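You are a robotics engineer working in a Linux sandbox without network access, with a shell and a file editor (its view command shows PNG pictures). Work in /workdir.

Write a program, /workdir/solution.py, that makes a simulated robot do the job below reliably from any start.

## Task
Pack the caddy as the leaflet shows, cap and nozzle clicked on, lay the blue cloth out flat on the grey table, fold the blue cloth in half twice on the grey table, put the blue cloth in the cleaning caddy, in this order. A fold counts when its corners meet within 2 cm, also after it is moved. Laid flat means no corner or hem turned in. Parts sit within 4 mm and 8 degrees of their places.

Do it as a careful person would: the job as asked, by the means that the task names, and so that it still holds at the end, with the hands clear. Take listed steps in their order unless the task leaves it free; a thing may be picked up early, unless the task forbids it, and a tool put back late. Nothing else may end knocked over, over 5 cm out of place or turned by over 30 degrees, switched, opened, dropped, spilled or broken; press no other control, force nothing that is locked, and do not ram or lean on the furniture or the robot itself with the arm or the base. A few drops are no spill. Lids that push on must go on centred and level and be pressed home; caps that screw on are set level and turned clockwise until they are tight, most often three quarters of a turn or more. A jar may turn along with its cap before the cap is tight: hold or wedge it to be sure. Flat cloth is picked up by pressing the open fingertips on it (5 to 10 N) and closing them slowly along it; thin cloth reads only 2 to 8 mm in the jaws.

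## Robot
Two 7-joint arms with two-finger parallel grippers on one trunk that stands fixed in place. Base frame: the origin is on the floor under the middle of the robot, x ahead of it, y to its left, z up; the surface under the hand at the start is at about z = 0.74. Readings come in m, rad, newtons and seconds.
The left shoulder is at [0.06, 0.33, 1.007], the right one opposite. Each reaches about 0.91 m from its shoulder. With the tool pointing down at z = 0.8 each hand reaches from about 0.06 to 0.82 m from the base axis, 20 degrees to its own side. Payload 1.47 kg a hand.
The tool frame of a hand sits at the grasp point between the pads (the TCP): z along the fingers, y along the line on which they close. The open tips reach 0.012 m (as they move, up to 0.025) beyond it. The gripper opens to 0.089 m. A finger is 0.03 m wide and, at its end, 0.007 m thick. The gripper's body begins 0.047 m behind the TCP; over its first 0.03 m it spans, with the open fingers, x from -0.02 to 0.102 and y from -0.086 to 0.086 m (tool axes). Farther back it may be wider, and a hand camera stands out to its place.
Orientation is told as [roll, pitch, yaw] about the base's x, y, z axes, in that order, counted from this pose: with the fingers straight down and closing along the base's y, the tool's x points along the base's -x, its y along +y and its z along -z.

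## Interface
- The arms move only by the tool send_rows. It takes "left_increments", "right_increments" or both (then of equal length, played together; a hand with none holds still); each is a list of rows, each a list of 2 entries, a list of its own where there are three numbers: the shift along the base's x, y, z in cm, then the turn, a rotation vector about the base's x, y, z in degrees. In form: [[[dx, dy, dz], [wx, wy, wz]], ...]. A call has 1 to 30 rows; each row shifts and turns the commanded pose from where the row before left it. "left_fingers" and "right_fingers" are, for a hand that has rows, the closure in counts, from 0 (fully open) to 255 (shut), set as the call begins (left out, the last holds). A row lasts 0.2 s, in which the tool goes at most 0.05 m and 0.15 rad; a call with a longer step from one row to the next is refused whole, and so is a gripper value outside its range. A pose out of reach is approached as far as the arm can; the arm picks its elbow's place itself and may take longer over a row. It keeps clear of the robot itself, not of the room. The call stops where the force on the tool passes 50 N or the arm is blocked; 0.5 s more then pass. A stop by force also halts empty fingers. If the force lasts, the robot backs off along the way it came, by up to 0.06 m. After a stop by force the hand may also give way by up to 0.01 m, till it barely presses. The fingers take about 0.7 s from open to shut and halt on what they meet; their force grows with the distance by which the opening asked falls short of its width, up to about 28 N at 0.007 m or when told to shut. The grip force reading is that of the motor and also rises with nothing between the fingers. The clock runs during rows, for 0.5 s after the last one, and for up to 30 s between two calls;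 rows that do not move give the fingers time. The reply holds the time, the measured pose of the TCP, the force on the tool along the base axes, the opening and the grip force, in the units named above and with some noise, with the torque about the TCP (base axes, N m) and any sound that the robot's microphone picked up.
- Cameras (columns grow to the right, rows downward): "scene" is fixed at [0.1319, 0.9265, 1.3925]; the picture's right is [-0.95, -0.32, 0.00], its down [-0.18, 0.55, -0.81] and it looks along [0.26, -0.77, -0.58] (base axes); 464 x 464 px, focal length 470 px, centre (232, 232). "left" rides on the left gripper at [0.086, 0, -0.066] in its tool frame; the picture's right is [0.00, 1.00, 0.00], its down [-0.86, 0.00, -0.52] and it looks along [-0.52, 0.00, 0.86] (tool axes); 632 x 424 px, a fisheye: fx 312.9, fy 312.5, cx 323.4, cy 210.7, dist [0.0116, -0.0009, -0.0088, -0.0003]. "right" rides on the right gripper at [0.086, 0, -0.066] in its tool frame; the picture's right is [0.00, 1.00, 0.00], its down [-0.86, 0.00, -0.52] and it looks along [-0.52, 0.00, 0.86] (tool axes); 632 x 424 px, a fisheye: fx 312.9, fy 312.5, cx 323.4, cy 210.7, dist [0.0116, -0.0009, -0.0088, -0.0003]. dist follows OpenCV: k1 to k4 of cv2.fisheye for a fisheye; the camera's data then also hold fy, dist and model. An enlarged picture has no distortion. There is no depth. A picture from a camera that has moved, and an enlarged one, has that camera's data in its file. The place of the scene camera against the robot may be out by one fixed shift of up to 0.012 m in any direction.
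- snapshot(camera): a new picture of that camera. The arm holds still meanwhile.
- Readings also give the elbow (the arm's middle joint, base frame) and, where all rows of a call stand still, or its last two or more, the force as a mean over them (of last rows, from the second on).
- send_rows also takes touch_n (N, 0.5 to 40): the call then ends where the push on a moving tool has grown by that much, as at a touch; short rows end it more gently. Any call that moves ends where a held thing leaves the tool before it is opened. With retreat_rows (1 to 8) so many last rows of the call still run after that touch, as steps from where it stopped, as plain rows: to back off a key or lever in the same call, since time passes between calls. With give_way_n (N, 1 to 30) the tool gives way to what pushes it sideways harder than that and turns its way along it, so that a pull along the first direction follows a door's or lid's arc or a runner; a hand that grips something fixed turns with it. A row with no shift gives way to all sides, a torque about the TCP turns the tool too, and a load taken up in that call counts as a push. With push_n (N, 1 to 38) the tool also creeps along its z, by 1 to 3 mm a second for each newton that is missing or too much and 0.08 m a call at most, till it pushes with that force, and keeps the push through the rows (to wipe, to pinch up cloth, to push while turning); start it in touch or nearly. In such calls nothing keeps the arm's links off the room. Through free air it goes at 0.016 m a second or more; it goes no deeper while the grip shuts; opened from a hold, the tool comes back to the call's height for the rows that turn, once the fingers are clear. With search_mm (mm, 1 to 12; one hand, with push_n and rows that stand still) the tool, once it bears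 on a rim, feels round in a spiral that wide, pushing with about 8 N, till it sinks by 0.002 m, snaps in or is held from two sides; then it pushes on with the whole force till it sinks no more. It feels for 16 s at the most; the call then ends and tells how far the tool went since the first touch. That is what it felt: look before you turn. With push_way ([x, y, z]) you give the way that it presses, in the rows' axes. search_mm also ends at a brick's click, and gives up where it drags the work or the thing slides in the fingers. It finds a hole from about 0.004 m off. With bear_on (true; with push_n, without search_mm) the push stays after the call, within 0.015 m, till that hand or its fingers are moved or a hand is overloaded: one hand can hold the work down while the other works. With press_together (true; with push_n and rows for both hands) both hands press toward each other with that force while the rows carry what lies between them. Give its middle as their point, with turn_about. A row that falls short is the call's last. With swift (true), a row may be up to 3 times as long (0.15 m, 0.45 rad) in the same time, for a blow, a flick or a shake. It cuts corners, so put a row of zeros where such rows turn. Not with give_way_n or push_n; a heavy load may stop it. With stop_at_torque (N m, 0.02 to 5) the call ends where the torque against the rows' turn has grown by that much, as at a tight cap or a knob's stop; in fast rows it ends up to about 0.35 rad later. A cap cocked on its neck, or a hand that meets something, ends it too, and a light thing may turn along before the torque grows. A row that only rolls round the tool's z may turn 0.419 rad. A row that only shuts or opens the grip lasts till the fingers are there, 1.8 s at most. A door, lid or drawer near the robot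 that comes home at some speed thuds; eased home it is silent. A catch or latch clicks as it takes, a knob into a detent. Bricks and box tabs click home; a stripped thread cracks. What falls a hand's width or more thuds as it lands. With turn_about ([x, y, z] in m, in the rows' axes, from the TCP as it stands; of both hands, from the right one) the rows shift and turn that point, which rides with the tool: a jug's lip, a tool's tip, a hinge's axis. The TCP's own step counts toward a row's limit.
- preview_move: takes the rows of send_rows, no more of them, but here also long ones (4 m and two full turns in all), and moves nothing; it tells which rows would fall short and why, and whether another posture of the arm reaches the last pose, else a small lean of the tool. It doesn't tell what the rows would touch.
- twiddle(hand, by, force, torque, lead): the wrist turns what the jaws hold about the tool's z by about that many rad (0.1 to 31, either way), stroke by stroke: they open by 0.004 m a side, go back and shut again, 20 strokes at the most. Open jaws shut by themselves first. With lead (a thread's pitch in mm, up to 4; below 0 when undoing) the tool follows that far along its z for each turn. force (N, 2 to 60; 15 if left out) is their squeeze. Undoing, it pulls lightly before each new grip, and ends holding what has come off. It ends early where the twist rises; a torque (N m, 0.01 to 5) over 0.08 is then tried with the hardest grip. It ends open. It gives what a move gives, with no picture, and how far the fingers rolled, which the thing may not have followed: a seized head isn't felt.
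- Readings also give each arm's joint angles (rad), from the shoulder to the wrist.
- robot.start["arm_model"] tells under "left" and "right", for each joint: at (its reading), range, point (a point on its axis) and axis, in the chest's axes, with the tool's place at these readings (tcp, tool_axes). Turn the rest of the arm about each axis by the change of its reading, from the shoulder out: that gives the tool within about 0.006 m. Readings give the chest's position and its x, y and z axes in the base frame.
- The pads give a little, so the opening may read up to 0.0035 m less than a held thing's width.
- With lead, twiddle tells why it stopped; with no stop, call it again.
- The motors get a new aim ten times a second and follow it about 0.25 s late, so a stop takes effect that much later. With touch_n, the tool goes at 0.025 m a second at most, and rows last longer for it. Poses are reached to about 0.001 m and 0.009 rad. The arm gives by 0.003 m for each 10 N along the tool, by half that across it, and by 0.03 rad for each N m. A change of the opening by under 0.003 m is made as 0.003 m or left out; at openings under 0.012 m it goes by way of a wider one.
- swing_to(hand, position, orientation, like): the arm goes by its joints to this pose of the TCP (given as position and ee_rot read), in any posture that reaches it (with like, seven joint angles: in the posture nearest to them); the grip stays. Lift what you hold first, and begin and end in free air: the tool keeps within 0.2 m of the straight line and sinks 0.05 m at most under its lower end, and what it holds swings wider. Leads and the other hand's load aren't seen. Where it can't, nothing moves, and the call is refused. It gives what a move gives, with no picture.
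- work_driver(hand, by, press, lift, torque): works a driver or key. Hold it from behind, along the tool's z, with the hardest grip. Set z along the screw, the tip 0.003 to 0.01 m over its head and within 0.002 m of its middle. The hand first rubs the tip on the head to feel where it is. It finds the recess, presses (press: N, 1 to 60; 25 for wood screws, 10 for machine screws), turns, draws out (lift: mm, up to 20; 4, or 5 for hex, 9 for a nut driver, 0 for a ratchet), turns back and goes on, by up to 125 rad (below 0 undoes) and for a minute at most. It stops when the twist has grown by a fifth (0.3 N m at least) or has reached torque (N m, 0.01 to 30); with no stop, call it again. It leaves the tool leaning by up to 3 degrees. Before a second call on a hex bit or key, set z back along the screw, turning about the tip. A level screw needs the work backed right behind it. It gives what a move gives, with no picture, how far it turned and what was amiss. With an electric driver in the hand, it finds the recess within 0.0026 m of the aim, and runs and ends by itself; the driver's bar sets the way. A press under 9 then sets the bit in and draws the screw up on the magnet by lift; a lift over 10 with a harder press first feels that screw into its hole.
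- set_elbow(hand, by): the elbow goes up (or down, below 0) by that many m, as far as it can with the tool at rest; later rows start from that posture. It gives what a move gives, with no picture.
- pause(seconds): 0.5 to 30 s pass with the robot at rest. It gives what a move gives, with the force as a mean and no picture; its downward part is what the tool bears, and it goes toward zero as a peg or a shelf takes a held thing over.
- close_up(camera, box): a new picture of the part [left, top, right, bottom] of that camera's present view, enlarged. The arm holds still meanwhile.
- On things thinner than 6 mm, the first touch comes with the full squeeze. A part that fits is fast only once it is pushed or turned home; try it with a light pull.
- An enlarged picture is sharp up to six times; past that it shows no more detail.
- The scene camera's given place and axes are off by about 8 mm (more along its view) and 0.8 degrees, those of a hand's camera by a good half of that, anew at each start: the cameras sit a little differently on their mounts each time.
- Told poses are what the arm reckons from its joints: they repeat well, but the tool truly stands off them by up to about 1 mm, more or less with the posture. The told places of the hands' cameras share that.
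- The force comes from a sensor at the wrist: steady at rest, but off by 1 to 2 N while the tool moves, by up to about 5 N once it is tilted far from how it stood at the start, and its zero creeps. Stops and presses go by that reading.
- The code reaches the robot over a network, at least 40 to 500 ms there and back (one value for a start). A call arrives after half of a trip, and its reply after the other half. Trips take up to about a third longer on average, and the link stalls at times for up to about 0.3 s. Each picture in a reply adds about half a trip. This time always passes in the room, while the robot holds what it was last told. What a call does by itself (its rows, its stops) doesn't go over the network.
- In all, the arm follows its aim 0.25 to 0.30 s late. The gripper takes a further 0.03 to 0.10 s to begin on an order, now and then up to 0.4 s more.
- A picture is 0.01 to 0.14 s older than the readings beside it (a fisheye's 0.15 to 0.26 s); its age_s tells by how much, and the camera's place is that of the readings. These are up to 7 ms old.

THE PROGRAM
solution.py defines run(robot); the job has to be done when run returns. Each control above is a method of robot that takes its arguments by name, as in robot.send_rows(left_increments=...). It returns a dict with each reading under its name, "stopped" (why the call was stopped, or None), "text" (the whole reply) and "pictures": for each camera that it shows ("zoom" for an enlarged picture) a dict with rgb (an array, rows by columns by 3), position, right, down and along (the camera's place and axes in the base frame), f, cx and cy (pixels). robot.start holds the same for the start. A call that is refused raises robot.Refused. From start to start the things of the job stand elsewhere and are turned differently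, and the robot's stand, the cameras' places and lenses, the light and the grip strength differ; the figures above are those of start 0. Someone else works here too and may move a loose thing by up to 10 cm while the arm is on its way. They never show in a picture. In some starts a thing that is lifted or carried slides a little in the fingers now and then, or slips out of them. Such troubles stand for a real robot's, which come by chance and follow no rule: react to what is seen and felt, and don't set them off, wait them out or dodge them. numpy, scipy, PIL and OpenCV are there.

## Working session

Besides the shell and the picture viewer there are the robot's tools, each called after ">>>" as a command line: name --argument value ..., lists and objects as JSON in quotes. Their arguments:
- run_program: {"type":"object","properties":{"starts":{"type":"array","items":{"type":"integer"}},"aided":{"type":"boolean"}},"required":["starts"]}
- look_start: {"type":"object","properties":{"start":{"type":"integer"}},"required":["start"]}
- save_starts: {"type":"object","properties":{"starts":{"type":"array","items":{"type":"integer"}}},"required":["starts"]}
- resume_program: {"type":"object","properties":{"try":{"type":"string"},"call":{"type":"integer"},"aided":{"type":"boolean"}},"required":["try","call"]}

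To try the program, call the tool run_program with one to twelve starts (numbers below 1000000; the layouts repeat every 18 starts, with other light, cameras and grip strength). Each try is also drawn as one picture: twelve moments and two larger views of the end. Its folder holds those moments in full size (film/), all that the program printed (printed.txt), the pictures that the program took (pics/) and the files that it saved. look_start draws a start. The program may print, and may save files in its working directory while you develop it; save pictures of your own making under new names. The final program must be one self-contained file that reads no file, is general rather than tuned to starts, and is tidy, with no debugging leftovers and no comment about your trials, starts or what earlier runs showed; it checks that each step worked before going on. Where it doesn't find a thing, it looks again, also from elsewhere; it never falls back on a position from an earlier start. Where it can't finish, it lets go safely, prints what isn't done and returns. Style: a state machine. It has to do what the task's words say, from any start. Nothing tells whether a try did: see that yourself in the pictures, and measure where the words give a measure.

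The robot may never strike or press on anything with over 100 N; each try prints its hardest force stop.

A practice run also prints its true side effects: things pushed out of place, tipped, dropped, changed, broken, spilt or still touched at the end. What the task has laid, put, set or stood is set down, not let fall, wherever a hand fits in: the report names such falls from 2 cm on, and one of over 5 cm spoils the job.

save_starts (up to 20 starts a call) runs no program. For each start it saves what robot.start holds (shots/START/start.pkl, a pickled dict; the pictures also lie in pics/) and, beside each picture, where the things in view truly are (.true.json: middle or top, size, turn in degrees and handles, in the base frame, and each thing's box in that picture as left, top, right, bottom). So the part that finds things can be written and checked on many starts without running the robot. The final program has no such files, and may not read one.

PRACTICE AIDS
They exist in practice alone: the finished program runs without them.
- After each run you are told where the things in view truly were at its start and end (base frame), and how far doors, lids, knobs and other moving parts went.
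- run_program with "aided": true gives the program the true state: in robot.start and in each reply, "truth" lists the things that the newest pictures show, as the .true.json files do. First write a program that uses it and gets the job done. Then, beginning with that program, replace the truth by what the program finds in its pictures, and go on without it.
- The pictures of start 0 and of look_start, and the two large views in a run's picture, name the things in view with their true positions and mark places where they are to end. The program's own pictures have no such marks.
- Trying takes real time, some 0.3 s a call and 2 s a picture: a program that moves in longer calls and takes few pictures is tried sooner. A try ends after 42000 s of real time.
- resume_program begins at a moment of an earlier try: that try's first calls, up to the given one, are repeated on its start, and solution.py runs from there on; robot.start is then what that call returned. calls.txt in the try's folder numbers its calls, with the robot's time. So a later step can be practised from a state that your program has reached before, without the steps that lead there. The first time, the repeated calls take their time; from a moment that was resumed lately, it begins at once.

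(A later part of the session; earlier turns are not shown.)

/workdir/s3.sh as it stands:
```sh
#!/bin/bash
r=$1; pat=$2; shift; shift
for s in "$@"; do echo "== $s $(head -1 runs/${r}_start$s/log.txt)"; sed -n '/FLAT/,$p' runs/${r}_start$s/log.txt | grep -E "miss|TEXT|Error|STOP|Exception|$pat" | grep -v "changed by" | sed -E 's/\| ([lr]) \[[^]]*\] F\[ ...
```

```bash
cd /workdir; ./s3.sh 019 "aim|REP (held|PASS|END)|dragged" 9 27 45 16 34 52 10 28 46 7 25 43
```

```text
== 9 layout 9 ('A', 0.002, 0, (0.07, 0.014, 0))
aim [[-8 1|8 15]]
miss1 [-1 -2 2| 14 -11 0]
 #20 send_rows TEXT right hand : row 7 (row 7: the arm would meet the other arm; short by .012 m and .0 rad)
 #21 send_rows STOP stopped in row 4 (right hand): the arm was blocked (hand on the other arm); the commanded pose is now the meas
 #21 send_rows TEXT the left wrist leant on something up to 50 N | hardest press of base trunk or arm so far: 51 N
 #22 send_rows TEXT the left wrist leant on something up to 6 N | hardest press of base trunk or arm so far: 51 N
 #23 send_rows TEXT hardest press of base trunk or arm so far: 51 N
 #24 send_rows TEXT hardest press of base trunk or arm so far: 51 N
 #25 send_rows TEXT hardest press of base trunk or arm so far: 51 N
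 #26 set_elbow TEXT left hand : row 1 | hardest press of base trunk or arm so far: 51 N
 #27 send_rows TEXT hardest press of base trunk or arm so far: 51 N
held xy 354 3d 354 [[2 175 0|-8 -168 0|6 -179 0|1 173 2]] open .51 top .757
 #28 send_rows TEXT hardest press of base trunk or arm so far: 51 N
 #29 send_rows TEXT hardest press of base trunk or arm so far: 51 N
 #30 send_rows TEXT hardest press of base trunk or arm so far: 51 N
 #31 send_rows TEXT hardest press of base trunk or arm so far: 51 N
PASS1 xy 354 3d 354 [[2 175 0|-8 -168 0|6 -179 0|1 173 2]] open .51 top .757
 #33 send_rows TEXT left hand : row 2 (row 2: the arm is stretched; short by .021 m and .0 rad) | hardest press of base trunk or arm so far:
 #34 send_rows TEXT hardest press of base trunk or arm so far: 51 N
== 27 layout 9 ('B', 0.002, 0, (0.08, 0.02, 0))
aim [[-8 3|9 13]]
miss1 [-1 -3 2| 12 -13 0]
 #26 set_elbow TEXT left hand : row 1
 #27 send_rows TEXT left hand : row 4 (row 4: joint 1 at its end (1 is at the shoulder); short by .018 m and .0 rad)
held xy 76 3d 88 [[0 34 36|-6 -28 0|6 -41 0|-1 35 43]] open .26 top .798
 #28 send_rows TEXT left hand : row 1 (row 1: joint 1 at its end (1 is at the shoulder); short by .04 m and .0 rad)
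 #29 send_rows TEXT left hand : row 1 (row 1: joint 1 at its end (1 is at the shoulder); short by .044 m and .0 rad)
 #30 send_rows TEXT left hand : row 1 (row 1: joint 1 at its end (1 is at the shoulder); short by .024 m and .0 rad)
 #31 send_rows TEXT left hand : row 1 (row 1: joint 1 at its end (1 is at the shoulder); short by .01 m and .0 rad)
PASS1 xy 19 3d 23 [[3 7 12|-8 1 0|5 -12 0|1 4 11]] open .26 top .767
 #33 send_rows TEXT left hand : row 1 (row 1: joint 1 at its end (1 is at the shoulder); short by .036 m and .0 rad)
 #34 send_rows TEXT left hand : row 1 (row 1: joint 1 at its end (1 is at the shoulder); short by .011 m and .0 rad)
PASS2 xy 19 3d 23 [[3 7 12|-8 1 0|5 -12 0|1 4 11]] open .26 top .767
 #36 send_rows TEXT left hand : row 1 (row 1: joint 1 at its end (1 is at the shoulder); short by .029 m and .0 rad)
END xy 22 3d 22 [[-1 0 18|4 11 0|-1 -10 1|-2 1 12]] open .24 top .779
ENDPAT xy 23 3d 23 [[-1 0 16|4 11 0|-1 -11 1|-3 0 11]] open .24 top .779
== 45 layout 9 ('C', 0.003, 0, (0.085, 0.024, 0.008))
aim [[-7 3|8 12]]
miss1 [-1 -4 3| 8 -13 0]
 #20 send_rows TEXT right hand : row 7 (row 7: the arm would meet the other arm; short by .015 m and .0 rad)
 #21 send_rows STOP stopped in row 4 (left hand): the arm was blocked (hand on the other arm); the commanded pose is now the measu
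 #21 send_rows TEXT the right wrist leant on something up to 46 N | hardest press of base trunk or arm so far: 49 N
 #22 send_rows TEXT hardest press of base trunk or arm so far: 49 N
 #23 send_rows TEXT hardest press of base trunk or arm so far: 49 N
 #24 send_rows TEXT hardest press of base trunk or arm so far: 49 N
 #25 send_rows TEXT hardest press of base trunk or arm so far: 49 N
 #26 set_elbow TEXT left hand : row 1 | hardest press of base trunk or arm so far: 49 N
 #27 send_rows TEXT hardest press of base trunk or arm so far: 49 N
held xy 355 3d 355 [[4 175 0|-7 -167 0|1 -180 0|3 171 3]] open .51 top .753
 #28 send_rows TEXT hardest press of base trunk or arm so far: 49 N
PASS1 xy 355 3d 355 [[4 175 0|-7 -167 0|1 -180 0|3 171 3]] open .51 top .753
 #30 send_rows TEXT hardest press of base trunk or arm so far: 49 N
 #31 send_rows TEXT hardest press of base trunk or arm so far: 49 N
PASS2 xy 355 3d 355 [[4 175 0|-7 -167 0|1 -180 0|3 171 3]] open .51 top .753
 #33 send_rows TEXT hardest press of base trunk or arm so far: 49 N
 #34 send_rows TEXT hardest press of base trunk or arm so far: 49 N
== 16 layout 16 ('A', 0.005, 0, (0.08, 0.02, 0.008))
aim [[-9 5|9 12]]
miss1 [-2 -5 2| 11 -10 -1]
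 #26 set_elbow TEXT left hand : row 1
held xy 53 3d 55 [[1 24 11|-5 -19 1|6 -28 0|-2 24 17]] open .27 top .772
PASS1 xy 15 3d 16 [[-2 0 13|-5 4 0|7 -5 1|0 2 10]] open .26 top .76
END xy 17 3d 29 [[-4 -1 25|11 5 0|-3 -6 1|-5 1 11]] open .21 top .794
ENDPAT xy 19 3d 19 [[-2 1 4|11 4 0|-5 -6 3|-5 2 4]] open .21 top .787
== 34 layout 16 ('B', 0.005, 0, (0.085, 0.024, 0))
aim [[-8 8|9 9]]
miss1 [-3 -6 2|10 -9 -1]
 #20 send_rows TEXT right hand : row 7 (row 7: the arm would meet the other arm; short by .011 m and .0 rad)
 #21 send_rows STOP stopped in row 3 (right hand): the arm was blocked (hand on the other arm); the commanded pose is now the meas
 #21 send_rows TEXT the left wrist leant on something up to 49 N | hardest press of base trunk or arm so far: 50 N
 #22 send_rows TEXT hardest press of base trunk or arm so far: 50 N
 #23 send_rows TEXT hardest press of base trunk or arm so far: 50 N
 #24 send_rows TEXT hardest press of base trunk or arm so far: 50 N
 #25 send_rows TEXT hardest press of base trunk or arm so far: 50 N
 #26 set_elbow TEXT left hand : row 1 | hardest press of base trunk or arm so far: 50 N
 #27 send_rows TEXT hardest press of base trunk or arm so far: 50 N
held xy 354 3d 354 [[-1 176 0|-2 -169 1|8 -178 0|-4 170 2]] open .5 top .754
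 #28 send_rows TEXT hardest press of base trunk or arm so far: 50 N
 #29 send_rows TEXT hardest press of base trunk or arm so far: 50 N
 #30 send_rows TEXT hardest press of base trunk or arm so far: 50 N
 #31 send_rows TEXT hardest press of base trunk or arm so far: 50 N
PASS1 xy 354 3d 354 [[-1 176 0|-2 -169 1|8 -178 0|-4 170 2]] open .5 top .754
 #33 send_rows TEXT hardest press of base trunk or arm so far: 50 N
 #34 send_rows TEXT hardest press of base trunk or arm so far: 50 N
PASS2 xy 354 3d 354 [[-1 176 0|-2 -169 1|8 -178 0|-4 170 2]] open .5 top .754
 #36 send_rows TEXT hardest press of base trunk or arm so far: 50 N
 #37 send_rows TEXT hardest press of base trunk or arm so far: 50 N
== 52 layout 16 ('C', 0.006, 0, (0.07, 0.014, 0.008))
aim [[-6 12|7 1]]
miss1 [ -6 -10 2| 8 -5 -1]
 #26 set_elbow TEXT left hand : row 1
 #27 send_rows TEXT left hand : row 4 (row 4: joint 1 at its end (1 is at the shoulder); short by .009 m and .0 rad)
held xy 64 3d 92 [[3 28 34|-1 -27 1|6 -32 0|-8 30 67]] open .26 top .808
 #28 send_rows TEXT left hand : row 1 (row 1: joint 1 at its end (1 is at the shoulder); short by .016 m and .0 rad)
PASS1 xy 10 3d 15 [[2 2 14|-4 4 0|5 -2 1|-4 -4 10]] open .26 top .763
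 #30 send_rows TEXT left hand : row 1 (row 1: joint 1 at its end (1 is at the shoulder); short by .027 m and .0 rad)
 #31 send_rows TEXT left hand : row 1 (row 1: joint 1 at its end (1 is at the shoulder); short by .011 m and .0 rad)
PASS2 xy 10 3d 15 [[2 2 14|-4 4 0|5 -2 1|-4 -4 10]] open .26 top .763
 #33 send_rows TEXT left hand : row 1 (row 1: joint 1 at its end (1 is at the shoulder); short by .031 m and .0 rad)
END xy 13 3d 31 [[4 -4 29|5 8 0|-4 -2 5|-5 0 17]] open .23 top .788
ENDPAT xy 15 3d 15 [[5 -2 3|6 7 0|-6 -2 0|-4 -2 2]] open .24 top .779
== 10 layout 10 ('S', 0.05, 1.03, 0, (0.07, 0.014, 0))
aim [[-8 3|8 12]]
miss1 [ 0 -6 2| 11 -10 0]
 dragged [[.492 -.075 1.002|.467 .02 .741|.489 .009 .743|.489 -.075 1.021]] open .16 top 1.024
 #27 set_elbow TEXT left hand : row 1
held xy 48 3d 80 [[0 -21 46|-11 26 0|11 16 3|-2 -20 65]] open .26 top .808
PASS1 xy 34 3d 34 [[-6 12 0|-5 -4 1|16 -14 2|-4 6 4]] open .28 top .763
END xy 19 3d 20 [[7 1 0|-4 6 0|-9 -7 7|7 0 2]] open .22 top .779
ENDPAT xy 22 3d 22 [[9 2 0|-5 6 1|-11 -7 5|7 0 1]] open .23 top .778
== 28 layout 10 ('S', 0.09, 1.03, 0, (0.08, 0.02, 0))
aim [[-7 2|8 13]]
miss1 [ 0 -2 2| 11 -11 0]
 dragged [[.495 -.117 1.002|.472 -.024 .742|.497 -.032 .741|.494 -.116 1.011]] open .15 top 1.023
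 #27 set_elbow TEXT left hand : row 1
held xy 51 3d 73 [[0 -23 46|-12 27 1|12 19 0|0 -22 54]] open .26 top .808
PASS1 xy 26 3d 26 [[-4 7 0|-8 -1 0|16 -9 0|-4 3 3]] open .27 top .763
END xy 23 3d 25 [[1 6 3|0 3 3|-4 -16 0|2 6 10]] open .24 top .777
ENDPAT xy 25 3d 25 [[2 7 1|1 4 1|-4 -17 0|2 6 4]] open .24 top .776
== 46 layout 10 ('S', 0.07, 1.0, 0, (0.085, 0.024, 0.008))
aim [[-7 8|8 8]]
miss1 [-2 -5 2| 10 -11 0]
 dragged [[.493 -.135 .972|.467 -.004 .742|.488 -.013 .741|.488 -.136 .98]] open .2 top .993
 #27 set_elbow TEXT left hand : row 1
held xy 49 3d 70 [[3 -22 46|-10 25 2|10 19 0|-3 -22 54]] open .26 top .808
PASS1 xy 26 3d 26 [[-4 9 0|-5 -4 2|14 -10 0|-5 4 3]] open .27 top .769
END xy 28 3d 28 [[10 0 0|0 6 0|-17 -7 0|8 2 3]] open .22 top .781
ENDPAT xy 34 3d 34 [[11 1 0|0 6 0|-22 -7 0|10 0 2]] open .23 top .779
== 7 layout 7 ('S', 0.09, 1.0, 0, (0.08, 0.02, 0.008))
aim [[-10 6|11 14]]
miss1 [-2 -9 2| 7 -14 0]
 #26 send_rows TEXT left hand : row 13 (row 13: joint 1 at its end (1 is at the shoulder); short by .023 m and .0 rad)
 dragged [[.389 -.06 .894|.376 .034 .741|.486 .01 .741|.474 -.083 1.002]] open .24 top 1.002
 #27 set_elbow TEXT left hand : row 1
 #28 send_rows TEXT left hand : row 1 (row 1: joint 1 at its end (1 is at the shoulder); short by .027 m and .0 rad)
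held xy 140 3d 141 [[-63 1 12|-35 20 0|77 6 0|21 -26 77]] open .3 top .818
PASS1 xy 135 3d 135 [[-58 -4 4|-35 14 0|77 -1 0|15 -8 2]] open .31 top .786
== 25 layout 7 ('S', 0.07, 1.03, 1, (0.085, 0.024, 0))
aim [[-9 6|10 13]]
miss1 [-5 -7 2| 8 -14 -1]
 dragged [[.489 -.051 1.003|.475 .042 .741|.506 .019 .742|.484 -.051 1.02]] open .16 top 1.022
 #29 set_elbow TEXT left hand : row 1
held xy 56 3d 85 [[3 -20 48|-18 32 0|18 10 0|-3 -22 65]] open .25 top .809
PASS1 xy 43 3d 43 [[-1 3 0|-17 8 0|20 -14 0|-3 3 3]] open .26 top .773
END xy 39 3d 39 [[3 -5 12|2 20 0|-11 -17 0|5 3 19]] open .22 top .785
ENDPAT xy 43 3d 43 [[5 -4 0|2 21 0|-12 -19 0|6 1 0]] open .23 top .776
== 43 layout 7 ('S', 0.07, 1.0, 1, (0.07, 0.014, 0.008))
aim [[-10 6|11 15]]
miss1 [-4 -8 2| 8 -15 0]
 dragged [[.427 -.038 .908|.377 .057 .741|.499 .035 .741|.489 -.092 .996]] open .21 top .996
 #29 set_elbow TEXT left hand : row 1
held xy 127 3d 127 [[-24 -49 1|-47 55 0|71 7 0|1 -12 69]] open .27 top .81
PASS1 xy 127 3d 127 [[-18 -58 1|-42 46 0|76 -3 0|-16 16 6]] open .28 top .78
```

```bash
cd /workdir; ls; wc -l src/* exp/*
```

```text
__pycache__
exp
mk.sh
mkx.sh
mont.py
pics
runs
s2.sh
s3.sh
shots
solution.py
src
start0
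summ.sh
tab.py
v
  247 src/a_base.py
   14 src/camx.py
   40 src/dev.py
   57 src/xlib.py
   25 exp/e1.py
   10 exp/e10.py
   10 exp/e11.py
   33 exp/e2.py
   71 exp/e3.py
   81 exp/e4.py
   18 exp/e5.py
  104 exp/e6.py
  113 exp/e7.py
   54 exp/e8.py
   54 exp/e9.py
   73 exp/lib10.py
   95 exp/lib11.py
  100 exp/lib8.py
   12 exp/r1.py
   11 exp/r2.py
   10 exp/r3.py
   18 exp/r4.py
   28 exp/rlib.py
 1278 total
```

```bash
cd /workdir; cat src/a_base.py; cat src/dev.py; cat mkx.sh
```

```text
import cv2
import numpy as np
from scipy.optimize import least_squares
from scipy.spatial.transform import Rotation

HANDS = ("left", "right")
UP = np.array([0.0, 0.0, 1.0])
TOOL_DOWN = np.diag([-1.0, 1.0, -1.0])
FULL_GAP = 0.0887


# ---------------------------------------------------------------- geometry

def unit(v):
    v = np.asarray(v, float)
    return v / max(np.linalg.norm(v), 1e-12)


def turn(rotvec):
    return cv2.Rodrigues(np.asarray(rotvec, float))[0]


def rotvec(matrix):
    return Rotation.from_matrix(matrix).as_rotvec()


def angle(a, b):
    return float(np.arccos(np.clip(unit(a) @ unit(b), -1.0, 1.0)))


def heading(azimuth):
    return np.array([np.cos(azimuth), np.sin(azimuth), 0.0])


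def azimuth_of(v):
    return float(np.arctan2(v[1], v[0]))


def at_height(point, z):
    return np.array([point[0], point[1], z])


def tool_axes(camera_side, lean=0.0):
    """Fingers down with the camera towards that azimuth; a positive lean lifts the camera."""
    x = heading(camera_side)
    return np.column_stack([x, np.cross(-UP, x), -UP]) @ turn([0.0, lean, 0.0])


def other(hand):
    return "left" if hand == "right" else "right"


# ---------------------------------------------------------------- the arms

class Arm:
    """Kinematics of one arm, from the model that the robot hands out."""

    def __init__(self, start, hand):
        model = start["arm_model"][hand]
        chest, axes = np.array(start["chest position"]), np.array(start["chest axes"])
        self.zero = np.array(model["at"])
        self.limits = np.array(model["range"])
        self.points = np.array(model["point"]) @ axes + chest
        self.axes = np.array([unit(a) for a in np.array(model["axis"]) @ axes])
        self.tcp = np.array(model["tcp"]) @ axes + chest
        self.tool = Rotation.from_matrix((np.array(model["tool_axes"]) @ axes).T).as_matrix()
        self.shoulder = self.points[0]

    def forward(self, q):
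        R, t = np.eye(3), np.zeros(3)
        points, axes = np.empty((7, 3)), np.empty((7, 3))
        for i in range(7):
            points[i], axes[i] = R @ self.points[i] + t, R @ self.axes[i]
            R = R @ turn(self.axes[i] * (q[i] - self.zero[i]))
            t = points[i] - R @ self.points[i]
        return R @ self.tcp + t, R @ self.tool, points, axes

    def solve(self, p, R, seed):
        """Joint angles for a pose, with the elbow kept up; None where it is out of reach."""
        q = np.array(seed, float)
        for _ in range(40):
            tcp, tool, points, axes = self.forward(q)
            error = np.r_[p - tcp, 0.25 * cv2.Rodrigues(R @ tool.T)[0].ravel(), -0.02 * q[2]]
            if np.abs(error[:6]).max() < 3e-4:
                q[6] = (q[6] + np.pi) % (2 * np.pi) - np.pi
                return q
            J = np.vstack([np.cross(axes, tcp - points).T, 0.25 * axes.T, 0.02 * np.eye(7)[2]])
            step = np.linalg.solve(J.T @ J + 2e-4 * np.eye(7), J.T @ error)
            q += step * min(1.0, 0.5 / max(np.abs(step).max(), 1e-9))
            q[:6] = np.clip(q[:6], self.limits[:6, 0] + 0.1, self.limits[:6, 1] - 0.1)
            q[3] = max(q[3], 0.25)
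        return None

    def posture(self, p, R):
        """The plain elbow-up posture for a pose."""
        bearing = azimuth_of(p - 0.25 * R[:, 2] - self.shoulder)
        seed = np.array([bearing * np.sign(self.axes[0, 2]), 0.0, 0.0, 1.9, 0.0, 1.2, 0.0])
        _, tool, _, axes = self.forward(seed)
        tilt = np.cross(tool[:, 2], R[:, 2])
        upright = turn(-unit(tilt) * angle(tool[:, 2], R[:, 2])) @ R
        seed[6] = rotvec(upright @ tool.T) @ axes[6]
        return self.solve(np.asarray(p, float), R, seed)

    def ease(self, p, R):
        """Room left in the tightest joint (rad) at that pose; below zero where it can't be held."""
        q = self.posture(p, R)
        if q is None:
            return -1.0
        return float(np.minimum(q - self.limits[:, 0], self.limits[:, 1] - q).min())


class Body:
    """Moves the two arms and keeps the newest readings."""

    STEP, TURN = 0.048, 0.145

    def __init__(self, robot):
        self.robot = robot
        self.reading = robot.start
        self.arms = {hand: Arm(robot.start, hand) for hand in HANDS}

    def call(self, name, **arguments):
        reply = getattr(self.robot, name)(**arguments)
        if "left_position" in reply:
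            self.reading = reply
        return reply

    def pose(self, hand):
        R = Rotation.from_euler("xyz", self.reading[hand + "_ee_rot"]).as_matrix() @ TOOL_DOWN
        return np.array(self.reading[hand + "_position"]), R

    def at(self, hand):
        return np.array(self.reading[hand + "_position"])

    def joints(self, hand):
        return np.array(self.reading[hand + "_joint angles"])

    def gap(self, hand):
        return self.reading[hand + "_finger_gap"]

    def force(self, hand):
        return np.array(self.reading[hand + "_force"])

    def follow(self, paths, gaps=None, **options):
        """Plays lists of poses, a row each; gaps sets the jaws' openings as it begins."""
        count = max(len(path) for path in paths.values())
        rows = {}
        for hand, path in paths.items():
            poses = [self.pose(hand)] + list(path) + [path[-1]] * (count - len(path))
            rows[hand] = [[(100 * (b[0] - a[0])).tolist(), np.degrees(rotvec(b[1] @ a[1].T)).tolist()]
                          for a, b in zip(poses, poses[1:])]
        for first in range(0, count, 30):
            arguments = {hand + "_increments": rows[hand][first:first + 30] for hand in rows}
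            for hand, gap in (gaps or {}).items():
                arguments[hand + "_fingers"] = int(np.clip(round(255 * (1 - gap / FULL_GAP)), 0, 255))
            reply = self.call("send_rows", **arguments, **options)
            if reply["stopped"]:
                break
        return reply

    def line(self, start, end, count):
        swing = rotvec(end[1] @ start[1].T)
        return [(start[0] + s * (end[0] - start[0]), turn(s * swing) @ start[1])
                for s in np.arange(1, count + 1) / count]

    def rows_needed(self, start, end, step):
        return max(1, int(np.ceil(max(np.linalg.norm(end[0] - start[0]) / step,
                                      np.linalg.norm(rotvec(end[1] @ start[1].T)) / self.TURN))))

    def through(self, routes, step=STEP):
        """Rows along straight legs through the given poses, the hands keeping pace leg by leg."""
        paths = {hand: [] for hand in routes}
        last = {hand: self.pose(hand) for hand in routes}
        for leg in range(max(len(route) for route in routes.values())):
            ends = {hand: route[min(leg, len(route) - 1)] for hand, route in routes.items()}
            ends = {hand: (np.asarray(p, float), last[hand][1] if R is None else R) for hand, (p, R) in ends.items()}
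            count = max(self.rows_needed(last[hand], ends[hand], step) for hand in routes)
            for hand in routes:
                paths[hand] += self.line(last[hand], ends[hand], count)
            last = ends
        return paths

    def move(self, hand, p, R=None, gap=None, step=STEP, **options):
        return self.follow(self.through({hand: [(p, R)]}, step), None if gap is None else {hand: gap}, **options)

    def still(self, hands, rows, gaps=None, **options):
        return self.follow({hand: [self.pose(hand)] * rows for hand in hands}, gaps, **options)

    def way_round(self, hand, p, R, pieces=4):
        """Orientations on the way to a pose that keep the wrist off its stops."""
        arm, now = self.arms[hand], self.joints(hand)
        goal = arm.posture(p, R)
        if goal is None:
            return [pose[1] for pose in self.line(self.pose(hand), (p, R), pieces)]
        return [arm.forward(now + s * (goal - now))[1] for s in np.arange(1, pieces) / pieces] + [R]

    def crossing(self, hand, p, R):
        p, start = np.asarray(p, float), self.pose(hand)[0]
        turns = self.way_round(hand, p, R)
        return [(start + (i + 1) / len(turns) * (p - start), way) for i, way in enumerate(turns)]

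    def swing(self, hand, p, R):
        goal = self.arms[hand].posture(p, R)
        orientation = Rotation.from_matrix(R @ TOOL_DOWN).as_euler("xyz")
        self.call("swing_to", hand=hand, position=[float(v) for v in p], orientation=orientation.tolist(),
                  like=goal.tolist())


# ---------------------------------------------------------------- the cameras

class View:
    """A picture with the geometry of the camera that took it."""

    def __init__(self, picture):
        self.rgb = np.asarray(picture["rgb"], np.uint8)
        self.origin = np.array(picture["position"], float)
        self.axes = np.array([picture["right"], picture["down"], picture["along"]], float)
        self.centre = np.array([picture["cx"], picture["cy"]], float)
        self.focal = np.array([picture["f"], picture.get("fy", picture["f"])], float)
        self.fisheye = np.array(picture["dist"], float) if picture.get("model") == "fisheye" else None

    def bend(self, theta):
        return theta * np.polyval(np.r_[self.fisheye[::-1], 1.0], theta ** 2)

    def pixels(self, points):
        q = (np.asarray(points, float) - self.origin) @ self.axes.T
        if self.fisheye is None:
            flat = q[..., :2] / np.maximum(q[..., 2:], 1e-3)
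        else:
            radius = np.maximum(np.linalg.norm(q[..., :2], axis=-1, keepdims=True), 1e-9)
            flat = q[..., :2] / radius * self.bend(np.minimum(np.arctan2(radius, q[..., 2:]), 1.45))
        return self.centre + self.focal * flat

    def rays(self, pixels):
        flat = (np.asarray(pixels, float) - self.centre) / self.focal
        if self.fisheye is not None:
            radius = np.maximum(np.linalg.norm(flat, axis=-1, keepdims=True), 1e-9)
            theta = radius.copy()
            for _ in range(4):
                theta += radius - self.bend(theta)
            flat = flat / radius * np.tan(np.minimum(theta, 1.5))
        rays = np.concatenate([flat, np.ones_like(flat[..., :1])], axis=-1) @ self.axes
        return rays / np.linalg.norm(rays, axis=-1, keepdims=True)

    def on_level(self, pixels, z):
        rays = self.rays(pixels)
        return self.origin + rays * ((z - self.origin[2]) / np.minimum(rays[..., 2:], -1e-3))

# ---- dev helpers
import time, pickle, traceback
np.set_printoptions(precision=4,suppress=True,linewidth=220)
_LOG=open('log.txt','w'); _T0=time.time(); _N=[0]; _CALLS=[]; _LAST=[None]
def say(*a):
    print(*a,file=_LOG); _LOG.flush()
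_call=Body.call
def _logged(self,name,**k):
    r=_call(self,name,**k); _N[0]+=1; _LAST[0]=r
    _CALLS.append((_N[0],name,k,{a:b for a,b in r.items() if a not in('pictures',)},None))
    if r.get('stopped'): say('   #%d %s STOP %s'%(_N[0],name,r['stopped'][:110]))
    extra=[l for l in r['text'].split('\n') if not l.startswith(('left_','right_','chest','time_s','left joints','right joints','taken')) and 'of its own' not in l and 'stops so far' not in l and l[:40]!=(r.get('stopped') or '')[:40] and l.strip()]
    if extra: say('   #%d %s TEXT %s'%(_N[0],name,' | '.join(extra)[:300]))
    return r
Body.call=_logged
def show(b,tag,hands=HANDS):
    r=b.reading
    say('#%d t=%.1f real=%.0f %s'%(_N[0],r['time_s'],time.time()-_T0,tag),*['| %s %s F%s gap %.4f gf %.0f'%(h[0],r[h+'_position'],r[h+'_force'],r[h+'_finger_gap'],r[h+'_grip_force']) for h in hands])
def truth(name,r=None):
    for t in (r or _LAST[0]).get('truth',[]):
        if t['name']==name and 'centre' in t: return t
def zoom(b,cam,point,half):
    v=View(b.robot.start['pictures'][cam]); u=v.pixels(point)
    if cam!='scene':
        p0,R0=np.array(b.robot.start[cam+'_position']),Rotation.from_euler('xyz',b.robot.start[cam+'_ee_rot']).as_matrix()@TOOL_DOWN
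        p,R=b.pose(cam); u=v.pixels(p0+R0@R.T@(np.asarray(point)-p))
    H,W=v.rgb.shape[:2]; u=np.clip(u,half,[W-half,H-half])
    return b.call('close_up',camera=cam,box=[int(u[0]-half),int(u[1]-half),int(u[0]+half),int(u[1]+half)])
def dump(): pickle.dump(_CALLS,open('calls.pkl','wb'))
import os
START=int(os.getcwd().split('start')[-1].split('_')[0])
def layout(robot):
    c=truth('blue cloth',robot.start)['centre']
    C=[[0.446,-0.007],[0.441,0.025],[0.444,-0.023],[0.359,-0.024],[0.41,0.029],[0.45,0.09],[0.413,-0.066],[0.484,-0.026],[0.444,-0.012],[0.418,0.067],[0.441,0.042],[0.369,-0.01],[0.493,-0.031],[0.392,-0.056],[0.391,0.142],[0.462,0.008],[0.454,-0.088],[0.444,-0.077]]
    return int(np.argmin(np.linalg.norm(np.array(C)-c[:2],axis=1)))
def run(robot):
    try: experiment(robot)
    except Exception: say(traceback.format_exc()); print(traceback.format_exc()[-300:])
    dump()
#!/bin/bash
cd /workdir; cat src/a_base.py "${@:1:$#-1}" src/dev.py "${@: -1}" > solution.py; python3 -m py_compile solution.py
```

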